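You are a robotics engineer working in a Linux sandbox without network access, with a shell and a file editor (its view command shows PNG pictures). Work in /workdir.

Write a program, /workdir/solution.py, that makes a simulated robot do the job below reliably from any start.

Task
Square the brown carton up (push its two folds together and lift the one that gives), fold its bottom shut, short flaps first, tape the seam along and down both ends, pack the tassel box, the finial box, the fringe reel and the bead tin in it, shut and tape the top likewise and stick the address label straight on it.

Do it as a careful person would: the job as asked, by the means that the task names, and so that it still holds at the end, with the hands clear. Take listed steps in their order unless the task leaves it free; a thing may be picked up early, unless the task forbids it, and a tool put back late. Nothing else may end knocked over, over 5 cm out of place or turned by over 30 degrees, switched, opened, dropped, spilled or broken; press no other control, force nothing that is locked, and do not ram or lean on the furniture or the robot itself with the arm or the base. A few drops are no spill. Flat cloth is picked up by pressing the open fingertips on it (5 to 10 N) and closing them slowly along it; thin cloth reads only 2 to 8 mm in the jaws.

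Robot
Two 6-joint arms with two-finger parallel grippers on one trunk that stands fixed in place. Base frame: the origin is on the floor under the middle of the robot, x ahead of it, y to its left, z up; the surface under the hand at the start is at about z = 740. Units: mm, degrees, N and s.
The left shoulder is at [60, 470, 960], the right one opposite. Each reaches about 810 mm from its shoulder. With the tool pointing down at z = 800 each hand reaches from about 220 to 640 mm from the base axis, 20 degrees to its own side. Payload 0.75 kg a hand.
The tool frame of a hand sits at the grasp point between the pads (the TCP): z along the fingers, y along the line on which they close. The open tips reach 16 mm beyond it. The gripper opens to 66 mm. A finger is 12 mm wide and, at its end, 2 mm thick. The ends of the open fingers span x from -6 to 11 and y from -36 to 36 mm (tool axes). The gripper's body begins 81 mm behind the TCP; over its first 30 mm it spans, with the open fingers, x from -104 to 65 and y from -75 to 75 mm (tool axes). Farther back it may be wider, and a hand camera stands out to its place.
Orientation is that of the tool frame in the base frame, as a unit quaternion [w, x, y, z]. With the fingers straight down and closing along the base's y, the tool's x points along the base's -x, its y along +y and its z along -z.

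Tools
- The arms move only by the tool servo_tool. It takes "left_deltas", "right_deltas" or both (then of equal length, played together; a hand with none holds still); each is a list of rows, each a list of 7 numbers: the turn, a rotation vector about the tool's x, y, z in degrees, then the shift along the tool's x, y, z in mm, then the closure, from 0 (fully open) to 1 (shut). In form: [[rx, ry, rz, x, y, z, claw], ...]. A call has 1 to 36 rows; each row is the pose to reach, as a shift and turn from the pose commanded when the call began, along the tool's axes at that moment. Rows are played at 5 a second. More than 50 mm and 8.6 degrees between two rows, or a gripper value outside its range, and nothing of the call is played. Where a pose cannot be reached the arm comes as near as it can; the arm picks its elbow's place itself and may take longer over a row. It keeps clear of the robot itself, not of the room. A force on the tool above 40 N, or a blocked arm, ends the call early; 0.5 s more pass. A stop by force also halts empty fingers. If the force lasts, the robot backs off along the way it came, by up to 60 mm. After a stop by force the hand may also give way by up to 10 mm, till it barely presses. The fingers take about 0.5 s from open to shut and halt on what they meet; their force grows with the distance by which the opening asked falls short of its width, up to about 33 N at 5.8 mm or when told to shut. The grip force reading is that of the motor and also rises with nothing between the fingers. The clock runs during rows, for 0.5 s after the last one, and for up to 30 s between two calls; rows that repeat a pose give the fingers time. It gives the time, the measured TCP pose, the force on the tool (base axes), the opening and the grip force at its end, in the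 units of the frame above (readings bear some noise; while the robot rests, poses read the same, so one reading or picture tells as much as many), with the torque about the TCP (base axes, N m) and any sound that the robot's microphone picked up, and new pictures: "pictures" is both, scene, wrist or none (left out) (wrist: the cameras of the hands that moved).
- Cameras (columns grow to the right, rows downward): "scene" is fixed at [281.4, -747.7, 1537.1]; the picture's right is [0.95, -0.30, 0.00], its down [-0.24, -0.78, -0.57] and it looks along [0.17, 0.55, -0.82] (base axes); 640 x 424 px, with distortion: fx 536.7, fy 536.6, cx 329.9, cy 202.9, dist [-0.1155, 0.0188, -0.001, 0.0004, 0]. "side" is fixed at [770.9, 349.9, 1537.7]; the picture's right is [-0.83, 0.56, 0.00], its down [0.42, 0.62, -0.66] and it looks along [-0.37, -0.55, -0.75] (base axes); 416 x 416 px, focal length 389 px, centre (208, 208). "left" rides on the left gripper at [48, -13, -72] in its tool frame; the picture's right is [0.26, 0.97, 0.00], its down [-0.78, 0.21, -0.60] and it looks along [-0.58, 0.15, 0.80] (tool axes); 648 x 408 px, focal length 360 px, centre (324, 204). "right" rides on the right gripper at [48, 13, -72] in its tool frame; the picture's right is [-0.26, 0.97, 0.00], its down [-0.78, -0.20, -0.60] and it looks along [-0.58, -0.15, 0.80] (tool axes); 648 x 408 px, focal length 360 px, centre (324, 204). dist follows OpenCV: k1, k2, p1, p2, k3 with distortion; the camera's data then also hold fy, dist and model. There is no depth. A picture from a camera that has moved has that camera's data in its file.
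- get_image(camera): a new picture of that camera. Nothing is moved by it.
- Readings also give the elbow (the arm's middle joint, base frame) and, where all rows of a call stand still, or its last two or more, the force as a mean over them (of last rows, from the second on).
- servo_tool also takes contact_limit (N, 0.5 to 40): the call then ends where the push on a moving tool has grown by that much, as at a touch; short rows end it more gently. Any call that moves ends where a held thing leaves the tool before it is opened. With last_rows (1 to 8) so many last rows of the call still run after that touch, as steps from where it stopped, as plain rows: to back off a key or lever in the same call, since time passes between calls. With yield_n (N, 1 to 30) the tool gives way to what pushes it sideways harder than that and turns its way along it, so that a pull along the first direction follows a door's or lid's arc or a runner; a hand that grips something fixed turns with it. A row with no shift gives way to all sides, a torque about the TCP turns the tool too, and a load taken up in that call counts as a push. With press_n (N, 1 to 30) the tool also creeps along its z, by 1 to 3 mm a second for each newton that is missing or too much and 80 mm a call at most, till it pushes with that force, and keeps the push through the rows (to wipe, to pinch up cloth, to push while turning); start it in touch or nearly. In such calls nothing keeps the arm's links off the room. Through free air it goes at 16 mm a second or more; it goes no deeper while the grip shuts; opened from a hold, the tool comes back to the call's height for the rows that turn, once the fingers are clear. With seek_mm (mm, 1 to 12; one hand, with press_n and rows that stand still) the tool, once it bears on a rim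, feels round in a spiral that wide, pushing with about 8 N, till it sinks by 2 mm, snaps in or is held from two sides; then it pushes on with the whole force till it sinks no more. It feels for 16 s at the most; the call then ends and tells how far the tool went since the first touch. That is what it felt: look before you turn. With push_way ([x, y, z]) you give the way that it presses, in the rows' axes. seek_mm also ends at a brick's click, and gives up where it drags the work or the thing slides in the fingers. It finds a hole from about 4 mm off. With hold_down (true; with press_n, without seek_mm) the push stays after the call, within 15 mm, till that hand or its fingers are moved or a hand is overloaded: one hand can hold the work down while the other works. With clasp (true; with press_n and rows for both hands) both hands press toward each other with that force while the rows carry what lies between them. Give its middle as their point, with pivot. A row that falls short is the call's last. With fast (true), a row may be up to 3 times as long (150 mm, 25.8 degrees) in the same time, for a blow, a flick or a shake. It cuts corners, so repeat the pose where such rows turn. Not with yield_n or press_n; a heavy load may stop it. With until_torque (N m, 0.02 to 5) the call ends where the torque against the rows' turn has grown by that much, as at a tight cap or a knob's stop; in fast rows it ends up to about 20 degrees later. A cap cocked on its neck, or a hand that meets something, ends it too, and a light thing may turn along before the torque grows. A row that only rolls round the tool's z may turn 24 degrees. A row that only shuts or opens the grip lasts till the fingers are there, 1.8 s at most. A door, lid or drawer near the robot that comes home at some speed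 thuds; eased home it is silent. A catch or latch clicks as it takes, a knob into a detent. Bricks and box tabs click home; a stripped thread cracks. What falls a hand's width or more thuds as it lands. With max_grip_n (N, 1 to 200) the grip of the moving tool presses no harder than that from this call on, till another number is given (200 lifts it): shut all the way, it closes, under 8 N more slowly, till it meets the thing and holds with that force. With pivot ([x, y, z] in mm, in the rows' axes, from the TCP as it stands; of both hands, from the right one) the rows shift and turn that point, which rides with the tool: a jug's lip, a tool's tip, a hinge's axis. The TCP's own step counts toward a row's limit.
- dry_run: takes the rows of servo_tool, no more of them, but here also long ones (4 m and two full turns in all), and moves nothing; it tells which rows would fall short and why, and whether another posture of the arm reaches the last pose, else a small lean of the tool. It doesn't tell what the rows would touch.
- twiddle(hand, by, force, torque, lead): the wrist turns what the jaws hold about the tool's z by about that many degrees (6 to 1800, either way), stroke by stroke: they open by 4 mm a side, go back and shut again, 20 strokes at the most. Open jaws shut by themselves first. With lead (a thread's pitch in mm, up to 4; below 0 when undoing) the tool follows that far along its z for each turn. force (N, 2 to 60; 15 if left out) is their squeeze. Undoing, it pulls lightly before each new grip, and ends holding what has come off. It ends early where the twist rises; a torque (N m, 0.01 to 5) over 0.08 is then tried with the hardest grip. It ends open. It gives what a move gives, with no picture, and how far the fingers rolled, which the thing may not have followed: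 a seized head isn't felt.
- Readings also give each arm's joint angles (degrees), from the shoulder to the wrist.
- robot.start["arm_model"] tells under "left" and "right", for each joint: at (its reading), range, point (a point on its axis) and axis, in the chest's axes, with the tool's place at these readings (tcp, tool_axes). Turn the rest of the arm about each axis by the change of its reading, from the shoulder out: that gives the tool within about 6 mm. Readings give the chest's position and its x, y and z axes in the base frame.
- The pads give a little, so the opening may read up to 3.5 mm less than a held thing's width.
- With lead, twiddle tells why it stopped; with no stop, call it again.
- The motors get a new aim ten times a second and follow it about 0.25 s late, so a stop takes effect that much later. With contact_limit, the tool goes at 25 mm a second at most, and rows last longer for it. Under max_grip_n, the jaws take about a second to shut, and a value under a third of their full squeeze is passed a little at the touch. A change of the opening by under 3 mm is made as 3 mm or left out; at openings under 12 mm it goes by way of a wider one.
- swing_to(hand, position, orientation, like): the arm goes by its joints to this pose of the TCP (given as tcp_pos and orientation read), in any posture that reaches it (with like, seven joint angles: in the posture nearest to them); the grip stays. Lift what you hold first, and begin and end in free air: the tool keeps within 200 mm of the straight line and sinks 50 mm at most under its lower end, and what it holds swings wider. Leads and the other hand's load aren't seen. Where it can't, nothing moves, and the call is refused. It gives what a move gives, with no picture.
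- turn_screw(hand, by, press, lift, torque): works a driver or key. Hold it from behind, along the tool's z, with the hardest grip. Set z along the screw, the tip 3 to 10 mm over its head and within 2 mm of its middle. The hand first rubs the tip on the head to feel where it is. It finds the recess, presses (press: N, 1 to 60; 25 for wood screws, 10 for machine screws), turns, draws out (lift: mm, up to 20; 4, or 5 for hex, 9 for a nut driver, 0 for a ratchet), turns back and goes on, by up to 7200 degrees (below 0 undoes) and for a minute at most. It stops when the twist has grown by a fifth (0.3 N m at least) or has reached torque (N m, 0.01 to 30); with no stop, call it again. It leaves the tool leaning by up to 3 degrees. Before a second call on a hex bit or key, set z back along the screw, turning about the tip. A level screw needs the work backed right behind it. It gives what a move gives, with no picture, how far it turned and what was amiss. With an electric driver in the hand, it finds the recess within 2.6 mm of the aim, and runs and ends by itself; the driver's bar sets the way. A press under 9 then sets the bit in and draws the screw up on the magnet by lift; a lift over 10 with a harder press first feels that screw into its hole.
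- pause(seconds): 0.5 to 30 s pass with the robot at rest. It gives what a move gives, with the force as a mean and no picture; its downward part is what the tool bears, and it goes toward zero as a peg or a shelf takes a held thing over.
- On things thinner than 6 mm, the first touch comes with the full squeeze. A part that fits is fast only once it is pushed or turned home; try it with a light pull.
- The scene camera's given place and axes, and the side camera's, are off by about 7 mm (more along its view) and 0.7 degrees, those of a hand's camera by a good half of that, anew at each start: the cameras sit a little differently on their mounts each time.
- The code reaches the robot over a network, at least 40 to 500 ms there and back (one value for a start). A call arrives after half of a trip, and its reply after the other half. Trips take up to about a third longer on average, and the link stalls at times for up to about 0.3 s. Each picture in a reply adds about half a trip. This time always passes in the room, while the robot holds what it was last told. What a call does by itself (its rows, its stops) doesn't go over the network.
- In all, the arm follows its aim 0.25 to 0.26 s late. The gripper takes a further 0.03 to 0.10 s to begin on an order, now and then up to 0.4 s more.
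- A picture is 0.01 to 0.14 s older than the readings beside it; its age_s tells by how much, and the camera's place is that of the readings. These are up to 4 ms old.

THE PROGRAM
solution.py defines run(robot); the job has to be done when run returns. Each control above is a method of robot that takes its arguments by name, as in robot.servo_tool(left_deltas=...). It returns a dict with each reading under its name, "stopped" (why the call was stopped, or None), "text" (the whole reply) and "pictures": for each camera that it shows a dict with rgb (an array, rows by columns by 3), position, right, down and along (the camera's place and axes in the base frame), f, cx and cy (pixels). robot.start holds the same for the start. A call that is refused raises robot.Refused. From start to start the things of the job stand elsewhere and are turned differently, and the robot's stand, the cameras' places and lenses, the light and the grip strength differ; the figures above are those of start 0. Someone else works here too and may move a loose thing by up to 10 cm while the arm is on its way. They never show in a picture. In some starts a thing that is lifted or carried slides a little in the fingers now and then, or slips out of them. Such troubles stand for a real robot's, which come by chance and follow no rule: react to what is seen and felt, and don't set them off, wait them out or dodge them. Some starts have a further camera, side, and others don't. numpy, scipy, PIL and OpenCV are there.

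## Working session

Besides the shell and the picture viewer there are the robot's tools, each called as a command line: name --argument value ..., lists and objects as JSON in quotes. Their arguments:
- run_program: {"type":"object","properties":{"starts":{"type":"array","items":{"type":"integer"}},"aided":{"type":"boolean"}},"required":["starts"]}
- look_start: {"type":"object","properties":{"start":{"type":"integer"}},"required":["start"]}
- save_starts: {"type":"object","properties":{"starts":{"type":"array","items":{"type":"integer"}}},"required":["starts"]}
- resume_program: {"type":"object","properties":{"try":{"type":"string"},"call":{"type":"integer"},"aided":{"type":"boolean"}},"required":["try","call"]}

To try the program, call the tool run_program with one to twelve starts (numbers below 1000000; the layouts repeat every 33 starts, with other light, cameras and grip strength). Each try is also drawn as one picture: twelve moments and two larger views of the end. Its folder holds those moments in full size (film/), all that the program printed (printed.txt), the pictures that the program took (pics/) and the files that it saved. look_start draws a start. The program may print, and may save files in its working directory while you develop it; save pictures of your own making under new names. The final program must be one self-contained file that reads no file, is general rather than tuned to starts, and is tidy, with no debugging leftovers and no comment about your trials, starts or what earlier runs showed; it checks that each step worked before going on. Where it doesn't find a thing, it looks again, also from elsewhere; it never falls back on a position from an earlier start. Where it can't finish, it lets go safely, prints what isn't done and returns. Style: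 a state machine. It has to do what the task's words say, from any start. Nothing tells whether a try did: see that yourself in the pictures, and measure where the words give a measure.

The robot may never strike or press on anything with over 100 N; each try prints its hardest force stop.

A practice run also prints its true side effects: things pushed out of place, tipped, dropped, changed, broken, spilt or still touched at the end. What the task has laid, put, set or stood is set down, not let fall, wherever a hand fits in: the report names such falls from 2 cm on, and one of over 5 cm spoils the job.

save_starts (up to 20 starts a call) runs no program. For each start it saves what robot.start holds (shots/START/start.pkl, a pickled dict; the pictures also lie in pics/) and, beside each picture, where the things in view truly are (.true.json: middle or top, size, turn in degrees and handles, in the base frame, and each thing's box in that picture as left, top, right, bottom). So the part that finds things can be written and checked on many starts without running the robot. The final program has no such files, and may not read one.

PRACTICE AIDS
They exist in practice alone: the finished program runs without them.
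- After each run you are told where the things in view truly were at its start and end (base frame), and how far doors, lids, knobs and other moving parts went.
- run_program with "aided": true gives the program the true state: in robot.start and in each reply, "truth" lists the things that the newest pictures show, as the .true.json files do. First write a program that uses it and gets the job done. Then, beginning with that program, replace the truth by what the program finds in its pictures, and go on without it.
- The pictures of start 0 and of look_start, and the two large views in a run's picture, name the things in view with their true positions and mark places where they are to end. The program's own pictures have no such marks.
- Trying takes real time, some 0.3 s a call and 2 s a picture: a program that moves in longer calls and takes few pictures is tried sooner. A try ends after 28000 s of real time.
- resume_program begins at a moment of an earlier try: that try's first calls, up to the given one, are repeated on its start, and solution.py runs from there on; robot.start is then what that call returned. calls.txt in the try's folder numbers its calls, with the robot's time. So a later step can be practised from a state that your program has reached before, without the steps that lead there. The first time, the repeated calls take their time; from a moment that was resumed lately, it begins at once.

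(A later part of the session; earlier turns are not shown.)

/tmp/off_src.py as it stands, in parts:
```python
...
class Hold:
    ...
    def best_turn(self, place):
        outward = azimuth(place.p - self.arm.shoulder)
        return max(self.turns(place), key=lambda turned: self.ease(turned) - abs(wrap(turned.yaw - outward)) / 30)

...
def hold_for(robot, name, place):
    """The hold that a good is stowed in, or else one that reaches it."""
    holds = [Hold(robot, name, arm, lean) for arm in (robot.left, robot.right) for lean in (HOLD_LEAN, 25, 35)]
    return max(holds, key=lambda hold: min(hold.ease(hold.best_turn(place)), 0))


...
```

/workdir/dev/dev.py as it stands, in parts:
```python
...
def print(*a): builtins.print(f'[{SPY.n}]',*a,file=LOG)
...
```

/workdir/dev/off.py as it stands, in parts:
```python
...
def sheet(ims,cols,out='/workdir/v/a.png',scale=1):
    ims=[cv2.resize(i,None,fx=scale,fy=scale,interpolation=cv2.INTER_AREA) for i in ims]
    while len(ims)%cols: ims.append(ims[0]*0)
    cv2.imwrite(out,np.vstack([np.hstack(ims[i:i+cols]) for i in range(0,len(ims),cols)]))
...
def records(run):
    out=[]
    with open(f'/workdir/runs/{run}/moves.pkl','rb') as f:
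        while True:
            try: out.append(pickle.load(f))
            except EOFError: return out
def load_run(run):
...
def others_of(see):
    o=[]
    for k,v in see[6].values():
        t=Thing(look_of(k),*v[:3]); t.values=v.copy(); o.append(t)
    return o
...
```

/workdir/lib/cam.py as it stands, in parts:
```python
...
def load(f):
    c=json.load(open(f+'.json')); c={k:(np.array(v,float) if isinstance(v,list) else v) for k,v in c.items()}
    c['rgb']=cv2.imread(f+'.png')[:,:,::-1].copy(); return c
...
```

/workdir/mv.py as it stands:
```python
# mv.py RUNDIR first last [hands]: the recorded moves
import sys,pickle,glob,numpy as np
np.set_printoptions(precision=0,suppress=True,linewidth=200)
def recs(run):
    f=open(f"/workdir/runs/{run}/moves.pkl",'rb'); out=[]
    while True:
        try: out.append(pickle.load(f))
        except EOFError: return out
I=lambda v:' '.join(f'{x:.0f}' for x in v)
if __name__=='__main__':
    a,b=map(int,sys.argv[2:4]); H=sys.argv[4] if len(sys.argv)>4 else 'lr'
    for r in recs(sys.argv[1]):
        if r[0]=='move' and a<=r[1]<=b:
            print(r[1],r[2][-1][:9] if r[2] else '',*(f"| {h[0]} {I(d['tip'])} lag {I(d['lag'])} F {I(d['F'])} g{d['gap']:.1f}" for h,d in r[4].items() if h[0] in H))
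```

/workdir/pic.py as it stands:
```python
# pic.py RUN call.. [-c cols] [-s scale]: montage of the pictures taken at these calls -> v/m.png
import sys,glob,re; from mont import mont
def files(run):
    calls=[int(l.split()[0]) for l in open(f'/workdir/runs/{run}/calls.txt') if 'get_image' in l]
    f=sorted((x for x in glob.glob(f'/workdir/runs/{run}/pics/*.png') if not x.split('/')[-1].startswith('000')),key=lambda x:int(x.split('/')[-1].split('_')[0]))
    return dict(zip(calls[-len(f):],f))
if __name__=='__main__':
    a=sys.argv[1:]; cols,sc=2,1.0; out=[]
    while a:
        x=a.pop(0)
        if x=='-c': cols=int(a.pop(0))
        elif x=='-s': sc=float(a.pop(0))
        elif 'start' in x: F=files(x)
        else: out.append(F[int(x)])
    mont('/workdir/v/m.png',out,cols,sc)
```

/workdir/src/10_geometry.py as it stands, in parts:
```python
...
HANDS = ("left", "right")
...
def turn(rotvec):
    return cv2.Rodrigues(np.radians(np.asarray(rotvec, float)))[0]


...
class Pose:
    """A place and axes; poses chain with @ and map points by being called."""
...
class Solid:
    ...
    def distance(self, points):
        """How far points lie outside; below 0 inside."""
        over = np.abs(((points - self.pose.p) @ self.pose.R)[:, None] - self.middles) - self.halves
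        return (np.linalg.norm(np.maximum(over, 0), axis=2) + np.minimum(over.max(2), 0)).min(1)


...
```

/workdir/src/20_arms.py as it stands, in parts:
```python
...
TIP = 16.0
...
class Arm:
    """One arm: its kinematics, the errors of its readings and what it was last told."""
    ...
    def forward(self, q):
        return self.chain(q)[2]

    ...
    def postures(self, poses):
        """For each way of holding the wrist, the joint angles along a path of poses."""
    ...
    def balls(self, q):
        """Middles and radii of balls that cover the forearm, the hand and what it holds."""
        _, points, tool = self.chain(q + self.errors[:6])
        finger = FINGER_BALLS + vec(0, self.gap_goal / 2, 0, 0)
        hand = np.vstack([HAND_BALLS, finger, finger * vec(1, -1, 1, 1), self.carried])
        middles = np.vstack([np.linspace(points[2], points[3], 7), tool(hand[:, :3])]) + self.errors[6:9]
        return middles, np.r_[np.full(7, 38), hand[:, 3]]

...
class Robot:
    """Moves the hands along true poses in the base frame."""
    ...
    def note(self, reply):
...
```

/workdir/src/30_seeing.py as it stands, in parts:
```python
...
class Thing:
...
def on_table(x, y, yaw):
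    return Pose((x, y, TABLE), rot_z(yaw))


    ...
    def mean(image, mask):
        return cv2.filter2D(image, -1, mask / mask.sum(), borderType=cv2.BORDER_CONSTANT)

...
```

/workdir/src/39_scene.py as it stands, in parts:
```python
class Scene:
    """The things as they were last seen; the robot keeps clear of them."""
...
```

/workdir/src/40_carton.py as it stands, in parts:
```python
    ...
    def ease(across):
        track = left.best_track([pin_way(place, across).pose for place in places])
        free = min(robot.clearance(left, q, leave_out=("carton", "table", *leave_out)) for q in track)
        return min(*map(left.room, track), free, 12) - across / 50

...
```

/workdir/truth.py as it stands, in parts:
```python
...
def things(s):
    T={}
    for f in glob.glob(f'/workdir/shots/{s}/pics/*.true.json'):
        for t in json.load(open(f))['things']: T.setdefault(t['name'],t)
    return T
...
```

View /workdir/v/m.png

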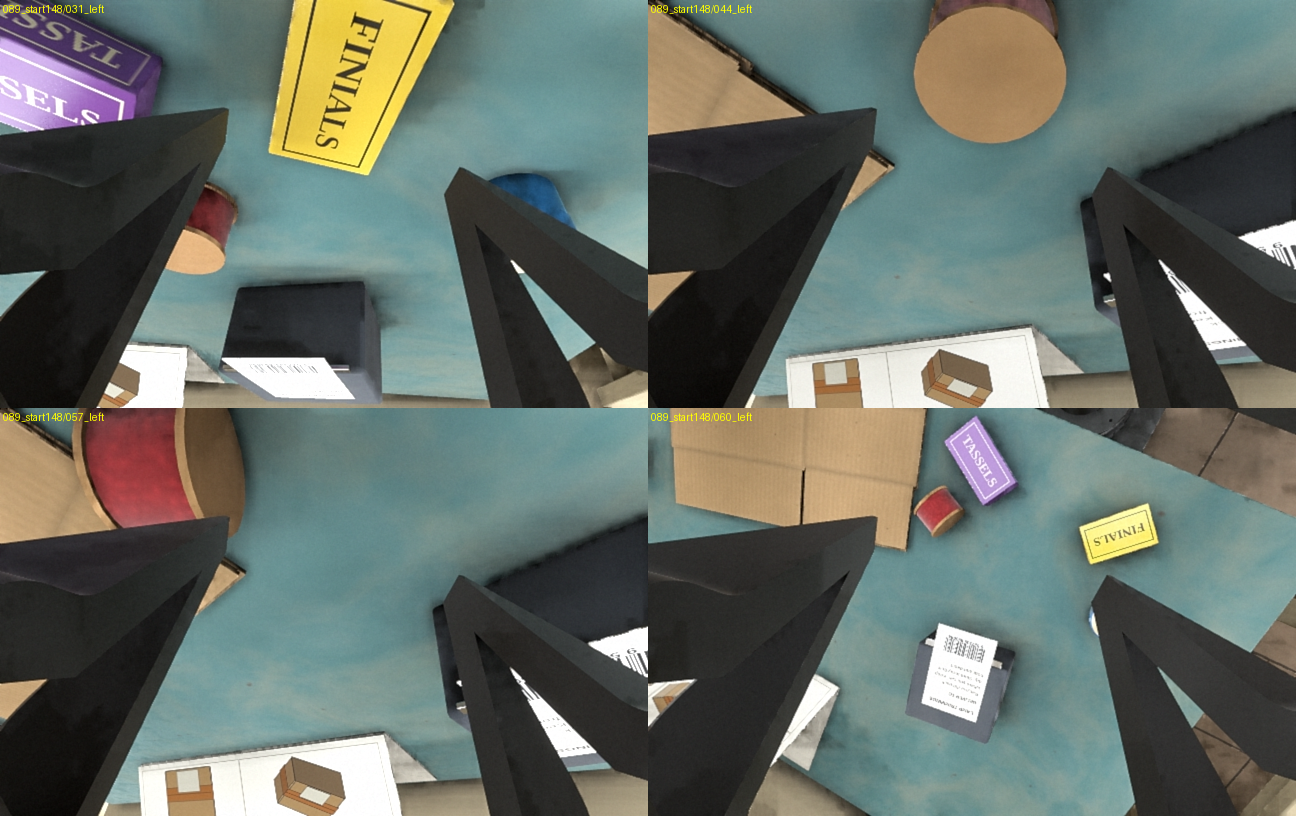

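```bash
cd /workdir && python3 mv.py 089_start148 35 41 l | cut -c1-220; echo; grep -v "'heard" runs/089_start140/log.txt | sed -n '2,14p' | cut -c1-120;  python3 mv.py 089_start140 33 40 l | cut -c1-220; grep -A22 "^\[182\] == pack" runs/089_start140/log.txt | cut -c1-120; python3 mv.py 089_start140 186 216 l | cut -c1-220
```

```text
35 hover | l 427 44 819 lag 1 2 1 F -8 11 1 g66.1
37 pick | l 435 36 780 lag 8 -7 27 F -6 8 25 g65.8
38 pick | l 429 45 752 lag 2 2 -1 F 2 -1 2 g0.0
39 pick | l 429 45 752 lag 3 2 -1 F 3 -3 2 g65.5
40  | l 426 50 769 lag 0 1 -3 F 9 -11 -5 g65.5
41  | l 427 48 970 lag 1 -1 -1 F 9 -10 0 g65.5

[23]    calibrated cpu16 {'carton': None, 'label': None, 'tape gun': None, 'tassel box': None, 'fringe reel': None, 'fin
[23] == make_room bottom t=31
[26]    see finial box [344.9 137.9 140. ] off None cpu0.0 
[34] == make_room bottom t=67
[36]    see tassel box [528.6 109.4  96.1] off None cpu0.7 
[37]    ! ['hover'] ['stopped in row 4 (left hand): the force on the tool passed its limit at 40 N (the readings are fro
[37] make_room: stopped in row 4 (left hand): the force on the tool passed its limit at 40 N (the readings are from afte
[42] == make_room bottom t=78
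[44]    see fringe reel [479.6  19.7   0. ] off None cpu0.0 
[52] == make_room bottom t=96
[54]    see tassel box [529.9 109.1  94.8] off None cpu0.0 
[56]    see finial box [351.8 201.2 -45.5] off None cpu0.1 
[56]    see fringe reel [549.2 227.6 -30. ] off None cpu0.0 
33 put | l 350 204 746 lag 0 4 -2 F -0 1 4 g65.3
34 put | l 353 201 814 lag 3 1 -1 F 1 -0 -5 g65.3
35 hover | l 453 123 810 lag -0 -1 0 F -10 6 2 g65.3
37 hover | l 506 108 805 lag 0 0 0 F 10 -5 -4 g65.3
38  | l 506 121 822 lag 0 2 -0 F 11 -6 -5 g66.0
39  | l 506 122 985 lag 0 4 -2 F 8 -4 -1 g66.0
[182] == pack top t=423
[187]    see carton [357.6 -68.8 123.1  92.    1.9   0.    1.7   0.3] off None cpu0.1 ? None
[189]    see tassel box [528.2 110.4  96.1] off None cpu0.0 
[190]    ! ['pick'] ['stopped in row 5 (left hand): the force on the tool passed its limit at 48 N (the readings are fro
[190] pack: stopped in row 5 (left hand): the force on the tool passed its limit at 48 N (the readings are from after th
[195] == pack top t=454
[197]    see tassel box [528.1 110.7  96.2] off None cpu0.0 
[198]    ! ['pick'] ['stopped in row 5 (left hand): the force on the tool passed its limit at 40 N (the readings are fro
[198] pack: stopped in row 5 (left hand): the force on the tool passed its limit at 40 N (the readings are from after th
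[203] == pack top t=464
[205]    see tassel box [528.  110.5  96.4] off None cpu0.0 
[206]    ! ['pick'] ['stopped in row 5 (left hand): the force on the tool passed its limit at 40 N (the readings are fro
[206] pack: stopped in row 5 (left hand): the force on the tool passed its limit at 40 N (the readings are from after th
[211] == pack top t=474
[213]    see tassel box [528.  110.7  96.2] off None cpu0.0 
[221] == pack top t=490
[223]    see tassel box [552.4 321.6 -30.9] off None cpu0.0 
[231] == pack top t=512
[234]    see carton [357.4 -69.6 123.1  92.3   1.2   0.    1.    0.9] off None cpu0.1 ? None
[236]    see finial box [351.9 201.6 -45.6] off None cpu0.0 
[244] == pack top t=536
[247]    see carton [357.1 -69.5 123.1  92.2   1.3   0.    0.    0.8] off None cpu0.1 ? None
[249]    see fringe reel [549.5 226.8 -30. ] off None cpu0.0 
188 hover | l 529 111 812 lag -0 0 2 F -10 4 4 g65.7
190 pick | l 531 110 797 lag 0 0 0 F -1 1 4 g65.0
191  | l 529 124 807 lag -1 2 -6 F 12 -5 -6 g65.7
192  | l 530 124 984 lag 0 2 -9 F 5 -2 -3 g65.7
194  | l 531 124 986 lag 1 0 2 F 0 -0 0 g65.7
196 hover | l 527 111 809 lag -1 0 -1 F -11 6 2 g65.7
198 pick | l 525 102 771 lag 0 0 0 F 4 -1 -1 g64.7
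199  | l 524 115 785 lag 1 2 -2 F 11 -5 -6 g65.7
200  | l 527 116 984 lag 3 3 -3 F 10 -5 -1 g65.7
202  | l 526 116 985 lag -0 0 1 F -2 2 -1 g65.7
204 hover | l 530 110 811 lag 2 -1 1 F -12 6 2 g65.7
206 pick | l 531 111 763 lag 0 0 0 F -4 4 4 g64.0
207  | l 530 123 774 lag 1 1 -5 F 12 -6 -6 g65.7
208  | l 531 124 974 lag 2 2 -5 F 11 -5 -1 g65.7
210  | l 531 124 974 lag -1 -1 0 F 3 -0 0 g65.7
212 hover | l 527 111 811 lag -1 1 1 F -11 6 3 g65.7
214 pick | l 530 109 760 lag 2 -2 15 F -26 15 20 g63.0
215 pick | l 531 109 748 lag 3 -2 3 F -4 2 3 g46.9
216 pick | l 528 112 801 lag -0 1 -4 F 8 -3 -7 g46.9
```

```bash
cd /workdir && python3 pic.py 089_start140 36 54 189 213
```

```text
(no output)
```

View /workdir/v/m.png

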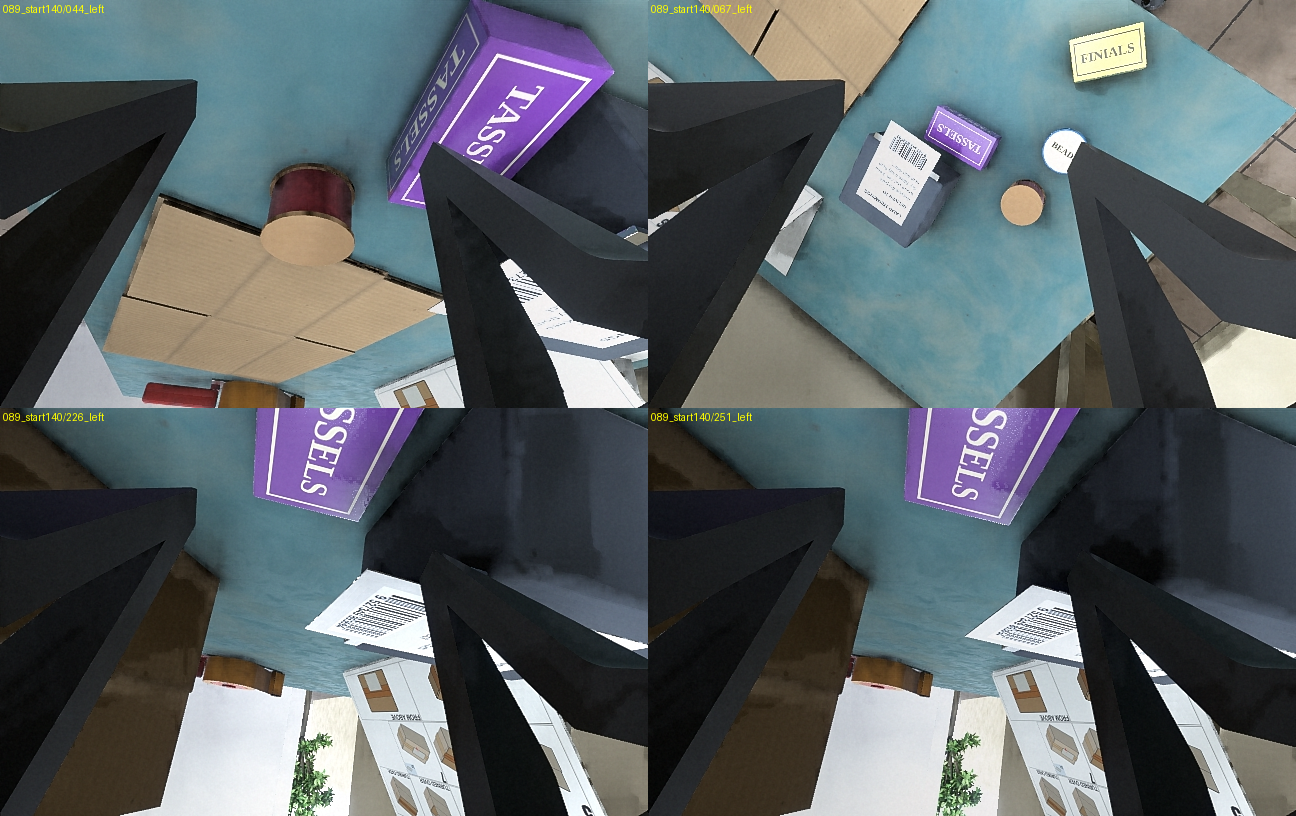

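```bash
cd /workdir && cat > dev/t18.py <<'EOF'
# t18.py globs : fingertip corners in the survey pictures, in the tool's frame by the calibrated and the given mount
exec(open('/workdir/dev/off.py').read())
out={}; ims=[]
for run in sorted(p.split('/')[-1] for g in sys.argv[1:] for p in glob.glob('/workdir/runs/'+g)):
    s=int(run.split('start')[1])
    try: R=[r for r in records(run) if r[0]=='shot']; S,_=load_run(run); assert len(R)>16 and R[0][1]<5
    except Exception as e: continue
    for hand in HANDS:
        later=[r for r in R[14:] if r[2]==hand]
        if not later or (s,hand) in out: continue
        shots=[S[r[1]] for r in R[:14] if r[2]==hand]; sh=shots[0]; side=sh.arm.side
        v=np.sort([x.raw.max(2) for x in shots],axis=0)[-2][:,::-side]; grey=np.median([np.median(x.raw.max(2)[:,::-side][130:200,20:110]) for x in shots])
        dark=cv2.morphologyEx(np.uint8(v<(grey*1.5+np.median(v[20:60,250:400]))/2),cv2.MORPH_OPEN,np.ones((3,3),np.uint8))
        n,L=cv2.connectedComponents(dark); P=[]
        for seed,way in (((170,40),(1,-.9)),((290,600),(-.8,-1))):
            ys,xs=np.nonzero(L==L[seed]); k=np.argsort(xs*way[0]+ys*way[1])[-6:]; P.append((xs[k].mean(),ys[k].mean()))
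        im=np.dstack([np.uint8(v*255)]*3).copy(); [cv2.circle(im,(int(x),int(y)),5,(0,0,255),1) for x,y in P]; ims.append(im[40:240,120:540])
        P=np.array(P)
        if side==1: P[:,0]=647-P[:,0]
        T=[]
        for e in (later[0][4],np.zeros(15)):
            cam=Pose(sh.mount.p+e[9:12],turn(e[12:])@sh.mount.R); rays=np.c_[(P-sh.centre)/sh.focal,[1,1]]@cam.R.T
            T.append((cam.p+rays*((TIP-cam.p[2])/rays[:,2:]))[:,:2])
        out[s,hand]=(np.array(T),later[0][4][9:])
pickle.dump(out,open('/tmp/tips.pkl','wb')); sheet(ims[:24],4,scale=.8)
for hand in HANDS:
    K=[k for k in out if k[1]==hand]; A=np.array([out[k][0] for k in K]); M=np.median(A,0); sd=1.48*np.median(np.abs(A-M),0)
    print(hand,len(K),'\n median cal',M[0].ravel(),'given',M[1].ravel(),'\n sd cal',sd[0].ravel(),'given',sd[1].ravel())
    mid=(A-M)[:,0].mean(1); print(' worst across',[(K[i][0],mid[i].round(1).tolist()) for i in np.argsort(-np.abs(mid[:,1]))[:12]], {k:(out[k][0]-M)[0].mean(0) for k in K if k[0] in (148,135,26,118)})
EOF
python3 dev/t18.py '089_*' '087_*' '085_*' '084_*' '082_*' '081_*'
```

```text
left 67 
 median cal [  8.2 -32.    8.   33.5] given [  8.9 -32.6   8.9  33.5] 
 sd cal [0.6 0.4 0.6 0.5] given [2.9 2.9 2.8 2.8]
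 worst across [(146, [11.1, -54.6]), (147, [17.2, 44.9]), (75, [-1.0, 0.9]), (79, [-0.3, 0.9]), (131, [-0.4, -0.8]), (111, [0.7, 0.7]), (89, [-0.5, 0.6]), (49, [0.1, -0.6]), (110, [-0.3, -0.6]), (112, [0.7, 0.6]), (108, [-0.3, 0.5]), (148, [0.2, 0.5])] {(118, 'left'): array([ 0. , -0.3]), (135, 'left'): array([-0.1, -0.1]), (148, 'left'): array([0.2, 0.5])}
right 67 
 median cal [  8.1  32.9   7.7 -33.1] given [  8.4  33.3   7.9 -33.9] 
 sd cal [1.2 1.3 1.  1.3] given [3.6 3.4 3.9 3.7]
 worst across [(133, [23.0, -11.4]), (87, [25.4, -10.1]), (75, [10.1, 8.1]), (90, [-2.0, 4.4]), (85, [-7.9, 3.1]), (108, [-0.6, 2.7]), (141, [0.4, 2.5]), (147, [21.2, -2.2]), (103, [-0.7, 2.0]), (105, [0.8, -2.0]), (144, [-0.0, -2.0]), (136, [-1.1, 1.9])] {(118, 'right'): array([3.8, 0.1]), (135, 'right'): array([ 1.4, -1.8]), (148, 'right'): array([ 0.3, -0.8])}
```

View /workdir/v/a.png

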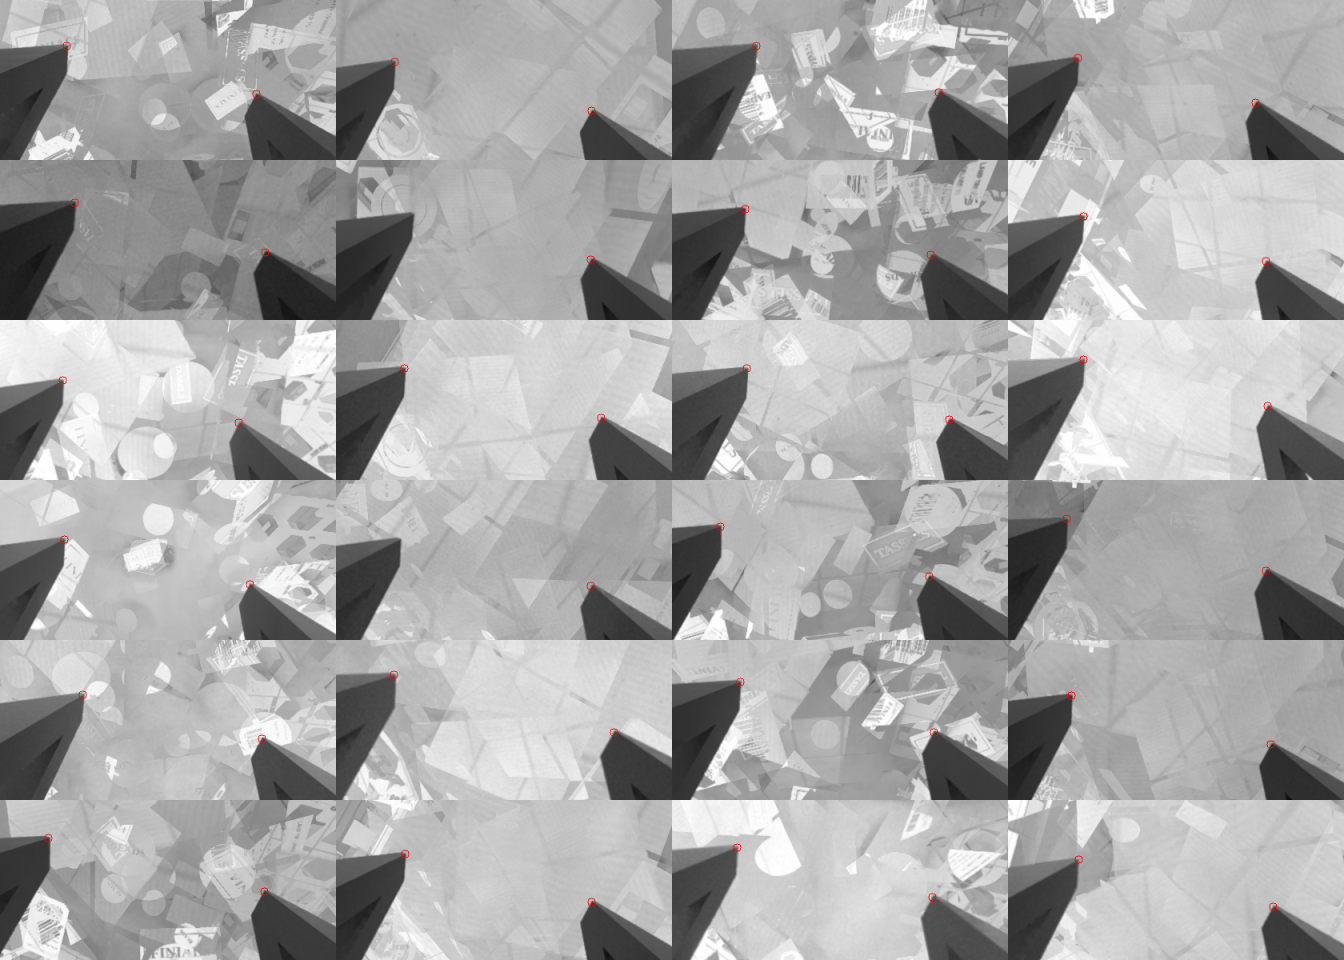

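```bash
cd /workdir && grep -v "'heard" runs/087_start135/log.txt | sed -n '3,22p' | cut -c1-110; python3 mv.py 087_start135 55 60 l | cut -c1-200; grep -l "not between" runs/0[78]*/log.txt runs/0[78]*/printed.txt; cat > /tmp/a.py <<'EOF'
exec(open('/workdir/dev/off.py').read())
L=[]
for run in sorted(p.split('/')[-1] for g in ('089_*','087_*','085_*','084_*','082_*') for p in glob.glob('/workdir/runs/'+g)):
    R=[r for r in records(run) if r[0]=='move']
    for a,b in zip(R,R[1:]):
        if b[2][-1:]==('pick',) and a[2][-1:]==('hover',):
            h='left' if b[4]['left']['tip'][2]<800 else 'right'; arm=Arm(h); y=arm.forward(b[4][h]['q']).R[:,1]
            L.append((run,b[1],h,a[4][h]['lag']@y,b[4][h]['lag']@y,b[4][h]['lag'][2],b[4][h]['F'][2]))
A=np.array([l[3:] for l in L]); print(len(A),A.mean(0),A.std(0)); print(np.percentile(A,[0,1,5,50,95,99,100],axis=0))
for l in L:
    if l[5]>4 or abs(l[4])>4: print(l[:3],np.round(l[3:],1))
EOF
python3 /tmp/a.py
```

```text
[23] == make_room bottom t=31
[26]    see tassel box [381.3 146.5  96. ] off None cpu0.0 
[34] == make_room bottom t=67
[36]    see fringe reel [275.8 143.8  -0. ] off None cpu0.0 
[44] == make_room bottom t=82
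[46]    see bead tin [421.4  35.8  -0. ] off None cpu0.0 
[54] == make_room bottom t=100
[56]    see finial box [301.5  14.3  79.9] off None cpu0.0 
[59] make_room: the finial box is not between the fingers
[64] == make_room bottom t=119
[66]    see finial box NOT FOUND off None cpu0.6 
[68]    see finial box [395.2  -2.1  71.4] off None cpu0.7 
[70]    see finial box [394.7  -0.4  72. ] off None cpu0.0 
[78] == make_room bottom t=145
[80]    see tassel box [395.  198.2 -44.9] off None cpu0.0 
[82]    see finial box [419.8 296.4 -30.3] off None cpu0.1 
[82]    see fringe reel [298.8 242.4 -45. ] off None cpu0.1 
[82]    see bead tin [485.6 241.2 -30. ] off None cpu0.1 
[82] == draw_near bottom t=150
[82] == square_up bottom t=150
55 hover | l 300 11 816 lag -1 -1 1 F -6 10 2 g66.0
57 pick | l 300 12 752 lag -2 -2 2 F -1 -2 4 g66.0
58 pick | l 300 14 751 lag -1 -1 1 F -0 3 4 g0.0
59 pick | l 300 14 750 lag -1 -0 -0 F -0 1 2 g65.8
60  | l 302 19 766 lag 1 -0 -3 F 6 -11 -5 g65.8
runs/079_start95/log.txt
runs/084_start104/log.txt
runs/087_start135/log.txt
runs/089_start148/log.txt
runs/076_start26/printed.txt
404 [-0.2 -0.3  1.   3.7] [1.2 1.4 2.3 2.1]
[[ -6.2 -12.   -2.4  -1. ]
 [ -3.5  -3.8  -2.2   2.4]
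 [ -2.4  -2.9  -1.2   2.7]
 [ -0.2  -0.2   0.8   3.5]
 [  1.6   1.6   2.9   4.6]
 [  2.4   2.7   4.6   6.7]
 [  3.3   3.8  27.1  34.4]]
('084_start104', 27, 'left') [ -0.5 -12.   25.8  34.4]
('085_start112', 47, 'left') [-0.3 -0.8  4.6  3.1]
('085_start116', 198, 'left') [ 1.4 -5.3  5.7  6.7]
('089_start140', 214, 'left') [-0.9  0.7 15.  20.3]
('089_start148', 37, 'left') [ 2.4  1.2 27.1 24.6]
```

```bash
cd /workdir && sed -n 1,110p src/40_carton.py; sed -n '/^class Solid/,$p' src/10_geometry.py; grep -n "def aim" -A8 src/10_geometry.py; cat > /tmp/a.py <<'EOF'
exec(open('/workdir/dev/off.py').read())
start=pickle.load(open('/workdir/shots/0/start.pkl','rb')); L=[]
for run in sorted(p.split('/')[-1] for g in ('089_*','087_*','085_*','084_*','082_*') for p in glob.glob('/workdir/runs/'+g)):
    R=records(run)
    for see,nxt in zip(R,R[1:]):
        if see[0]=='see' and nxt[0]=='move' and nxt[2][-1:]==('pick',):
            robot=Robot(type('L',(),{'start':start})); sc=Scene(robot); name=see[2]
            for n,t in zip(see[6],others_of(see)): sc.note(n,t)
            place=on_table(*see[5][:3]); h=hold_for(robot,name,place); p=h.best_turn(place); arm=h.arm
            track=max(arm.postures([h.way(p,a).pose for a in (0,65)]),key=lambda t:t[0][4]); m,r=arm.balls(track[0])
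            g={k:(s.distance(m)-r).min() for k,s in robot.things.items() if k!='table'}; k=min(g,key=g.get)
            L.append((round(g[k],1),run,see[1],name,k,arm.name,h.lean,round(h.ease(p),1),nxt[4][arm.name]['lag'].round().tolist()))
L.sort(); print(len(L)); [print(l) for l in L[:22]]
EOF
python3 /tmp/a.py | sed 's/np.float64//g'
```

```text
# ---------------------------------------------------------------- handling the carton
# The seam's frame: origin amid the upper opening at the long flaps' hinges, x along the seam, z up.

CLASP = 12.0  # N
CREASE = 9.0  # N at the fingertips that fold a long flap
HOLDING, ASTRIDE = 23.0, 42.0  # N and mm between the fingers that hold both long flaps down
SPRUNG = 50.0  # degrees at which a long flap comes to rest once it has been folded
BOTTOM_SEAM = Pose(-LONG_HINGE * UP, rot_x(180))  # in the carton's frame
TURNING_HEIGHT = 955.0  # of its middle, so that the flaps swing clear of the label's feeder
CRADLE = 22.0  # degrees from the carton's length at which a hand meets a corner


def seam_of(stance):
    return Pose(stance[:3] + LONG_HINGE * UP, rot_z(stance[3]))


def raised(way, by):
    return Way(way.pose.shifted(by * UP), gap=way.gap)


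def pin_way(place, across, height=9.0, push=0.0):
    """The left hand on the flat carton, which it helps to turn."""
    return Way(tip_at(on_table(*place)((LENGTH / 2 - 28, across, height)), aim(-70, 38, -90)), 0, -push * UP)


def best_pin(robot, places, leave_out=()):
    """How well the left hand gets at the flat carton in all these places, and where across it."""
    def ease(across):
        track = left.best_track([pin_way(place, across).pose for place in places])
        free = min(robot.clearance(left, q, leave_out=("carton", "table", *leave_out)) for q in track)
        return min(*map(left.room, track), free, 12) - across / 50

    left = robot.left
    return max((ease(across), across) for across in (0, 35, 70))


def drag_carton(robot, start, stops):
    """Presses on the flat carton and draws it over the table by way of the stops; gives the last one.

    Turning it takes both hands: while the left one cannot get at it, it is only drawn to the first stop.
    """
    def leg(place, height, push=0.0):
        spot = (-200 if turning else (LENGTH - FLAT_LENGTH) / 2, 0, height)
        ways = {"right": Way(on_table(*place) @ tip_at(spot, aim(30 - start[2], 0)), OPENING, -push * UP),
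                "left": pin_way(place, across, height, push)}
        return {name: ways[name] for name in HANDS if turning or name == "right"}

    ease, across = best_pin(robot, (start, *stops))
    turning = abs(stops[-1][2] - start[2]) > 3
    if turning and ease < 3:
        turning, stops = False, stops[:1]
    end = stops[-1]
    outline = (leg(start, 60), leg(start, 10), leg(end, 10))
    robot.travel(**{name: [ways[name] for ways in outline] for name in outline[0]})
    robot.move(leg(start, 11), leg(start, 9, 9), *(leg(stop, 9, 9) for stop in stops), leg(end, 14), speed=60, spin=15)
    robot.move(leg(end, 70))
    return end


def stop_way(place, out=0.0, height=0.0, down=0.0, push=0.0):
    """The left hand as a stop at the lying carton's left fold."""
    pose = tip_at(place((LENGTH / 2 + 2 + out, 0, 3 + height)), aim(-85, 38, -90))
    return Way(pose, 0, -down * UP - push * place.R[:, 0])


def fold_point(angle, inset, up):
    """A point by the lying carton's right fold, with the wall at an angle."""
    c, s = cos_sin(angle)
    return vec(inset - LENGTH / 2 - WIDTH * c, 0, WIDTH * s + up - 2)


def start_folds(robot, place, wall, force):
    """Pushes the folds together and lifts the right one, till the creases have given.

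    Only a push that goes through the creases opens them, so the left fingertip
    stands on the table and the right fingers are rocked as they push.
    """
    def fold(angle, inset=0.0, lean=0.0, push=0.0, up=0.0):
        return Way(place @ tip_at(fold_point(angle, inset - 4, up), aim(0, lean, 90)), 0, push * place.R[:, 0])

    right = robot.right
    rising = [fold(angle, np.interp(angle, (20, 80), (0, 12)), -5, np.interp(angle, (20, 30, 50), (force, 13, 5)), -4)
              for angle in range(22, 83, 5)]
    robot.travel(left=[stop_way(place, 20, 60), stop_way(place)],
                 right=[fold(wall, -20, 5, up=60), fold(wall), *rising])
    robot.move({"left": stop_way(place, 11, 16), "right": fold(wall, -20, 5, up=16), "speed": 90},
               {"left": stop_way(place, 6), "right": fold(wall, -18, 5)}, {"left": stop_way(place)},
               {"left": stop_way(place, down=12), "rows": 3}, {"right": fold(wall, 4, 6)},
               {"left": stop_way(place, 0, 0, 12, 0.85 * force), "right": fold(wall, 0, 6, force), "rows": 5}, speed=40)
    robot.go(right, fold(wall + 7, 0, 6, force), fold(wall + 11, 0, -11, force),
             fold(wall + 14, 0, 2, force), speed=30, spin=12)
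    robot.move({"right": rising[0]}, {"left": stop_way(place, 0, 0, 12, 4), "right": rising[1]},
               *({"right": way} for way in rising[2:6]), speed=60)
    given = (right.aimed.p - right.pose.p) @ place.R[:, 0] < 15
    back = rising[6:] + rising[:4:-1] if given else rising[4::-1] + [fold(wall)]
    robot.go(right, *(Way(way.pose) for way in back), speed=100)
    robot.move({"left": stop_way(place, 8, 15), "right": Way(right.aimed.shifted(-(10 + 50 * given) * place.R[:, 0]))},
               {"left": stop_way(place, 30, 80), "right": Way(fold(wall, -20, up=150).pose)}, speed=100)


def square_carton(robot, place, wall):
    """Takes the right fold between the fingertips and lifts it well past upright, as the creases spring back."""
    def fold(angle, inset, up, lean=25.0, push=0.0):
        axes = aim(0, lean, 90)
        point = fold_point(angle, inset, up) + 30 * np.sign(axes[2, 1]) * axes[:, 1]
        return Way(place @ tip_at(point, axes), 60, -push * UP)

    left, right = robot.left, robot.right
    lifting = [fold(angle, 12, -4) for angle in np.linspace(wall + 4, 92, 14)]
    over = [fold(92, 8, -10, 10, 10), *(fold(angle, 8, 3, 3, 10) for angle in (100, 108, 116, 124, 131))]
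class Solid:
    """Blocks along a pose's axes, one round each of the parts (sets of points in that pose's frame)."""

    def __init__(self, pose, *parts):
        low, high = np.array([(part.min(0), part.max(0)) for part in parts]).swapaxes(0, 1)
        self.pose, self.middles, self.halves = pose, (high + low) / 2, (high - low) / 2

    def distance(self, points):
        """How far points lie outside; below 0 inside."""
        over = np.abs(((points - self.pose.p) @ self.pose.R)[:, None] - self.middles) - self.halves
        return (np.linalg.norm(np.maximum(over, 0), axis=2) + np.minimum(over.max(2), 0)).min(1)


class Trouble(Exception):
    """A step did not work."""


class NoSwing(Trouble):
    """The robot finds no way for a swing."""


class Slip(Trouble):
    """What a hand held has left its fingers."""


class GiveUp(Exception):
    """A step has not worked after several tries."""
87:def aim(towards, lean, roll=0.0):
88-    """Tool axes: fingers down, leaning towards an azimuth, then rolled."""
89-    return rot_z(towards) @ rot_y(180 - lean) @ rot_z(roll)
90-
91-
92-class Pose:
93-    """A place and axes; poses chain with @ and map points by being called."""
94-
95-    def __init__(self, p, R=None):
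404
((-11.7), '089_start140', 197, 'tassel box', 'label', 'left', 35, (-11.7), [0.0, 0.0, 0.0])
((-11.4), '089_start140', 189, 'tassel box', 'label', 'left', 35, (-11.4), [0.0, 0.0, 0.0])
((-11.4), '089_start140', 205, 'tassel box', 'label', 'left', 35, (-11.4), [0.0, 0.0, 0.0])
((-11.4), '089_start140', 213, 'tassel box', 'label', 'left', 35, (-11.4), [2.0, -2.0, 15.0])
((0.8), '082_start93', 198, 'finial box', 'fringe reel', 'left', 15.0, (0.8), [0.0, 0.0, -1.0])
((2.5), '087_start128', 46, 'fringe reel', 'label', 'left', 35, (2.5), [-2.0, -2.0, 2.0])
((5.0), '085_start116', 197, 'fringe reel', 'carton', 'left', 15.0, (5.0), [-2.0, -6.0, 6.0])
((5.1), '085_start67', 37, 'fringe reel', 'label', 'left', 25, (3.1), [-1.0, -0.0, 2.0])
((5.1), '087_start133', 37, 'fringe reel', 'label', 'left', 25, (2.9), [-0.0, -2.0, 3.0])
((5.4), '084_start100', 37, 'fringe reel', 'label', 'left', 25, (3.0), [-0.0, -0.0, 2.0])
((8.3), '087_start136', 223, 'finial box', 'carton', 'left', 15.0, (8.3), [-1.0, 1.0, -2.0])
((8.6), '085_start109', 36, 'tassel box', 'carton', 'left', 15.0, (8.6), [-1.0, -1.0, 2.0])
((8.7), '089_start142', 36, 'tassel box', 'carton', 'left', 15.0, (8.7), [-1.0, -0.0, 2.0])
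((9.2), '087_start118', 273, 'tassel box', 'fringe reel', 'left', 15.0, (9.2), [-1.0, 2.0, -0.0])
((9.3), '084_start85', 324, 'tassel box', 'fringe reel', 'left', 15.0, (9.3), [0.0, 2.0, 0.0])
((9.7), '085_start111', 26, 'finial box', 'fringe reel', 'left', 15.0, (9.7), [-0.0, -0.0, 2.0])
((9.7), '089_start144', 26, 'finial box', 'fringe reel', 'left', 15.0, (9.7), [-1.0, -0.0, 2.0])
((9.8), '082_start90', 28, 'tassel box', 'finial box', 'left', 15.0, (9.8), [-0.0, 1.0, -0.0])
((9.9), '084_start85', 354, 'fringe reel', 'carton', 'left', 15.0, (9.9), [-2.0, -0.0, 4.0])
((9.9), '089_start140', 44, 'fringe reel', 'tassel box', 'left', 15.0, (8.4), [-1.0, -3.0, 2.0])
((10.2), '085_start85', 172, 'tassel box', 'fringe reel', 'left', 15.0, (10.2), [-0.0, 1.0, 1.0])
((10.3), '082_start84', 194, 'tassel box', 'bead tin', 'left', 15.0, (10.3), [-0.0, -1.0, -1.0])
```

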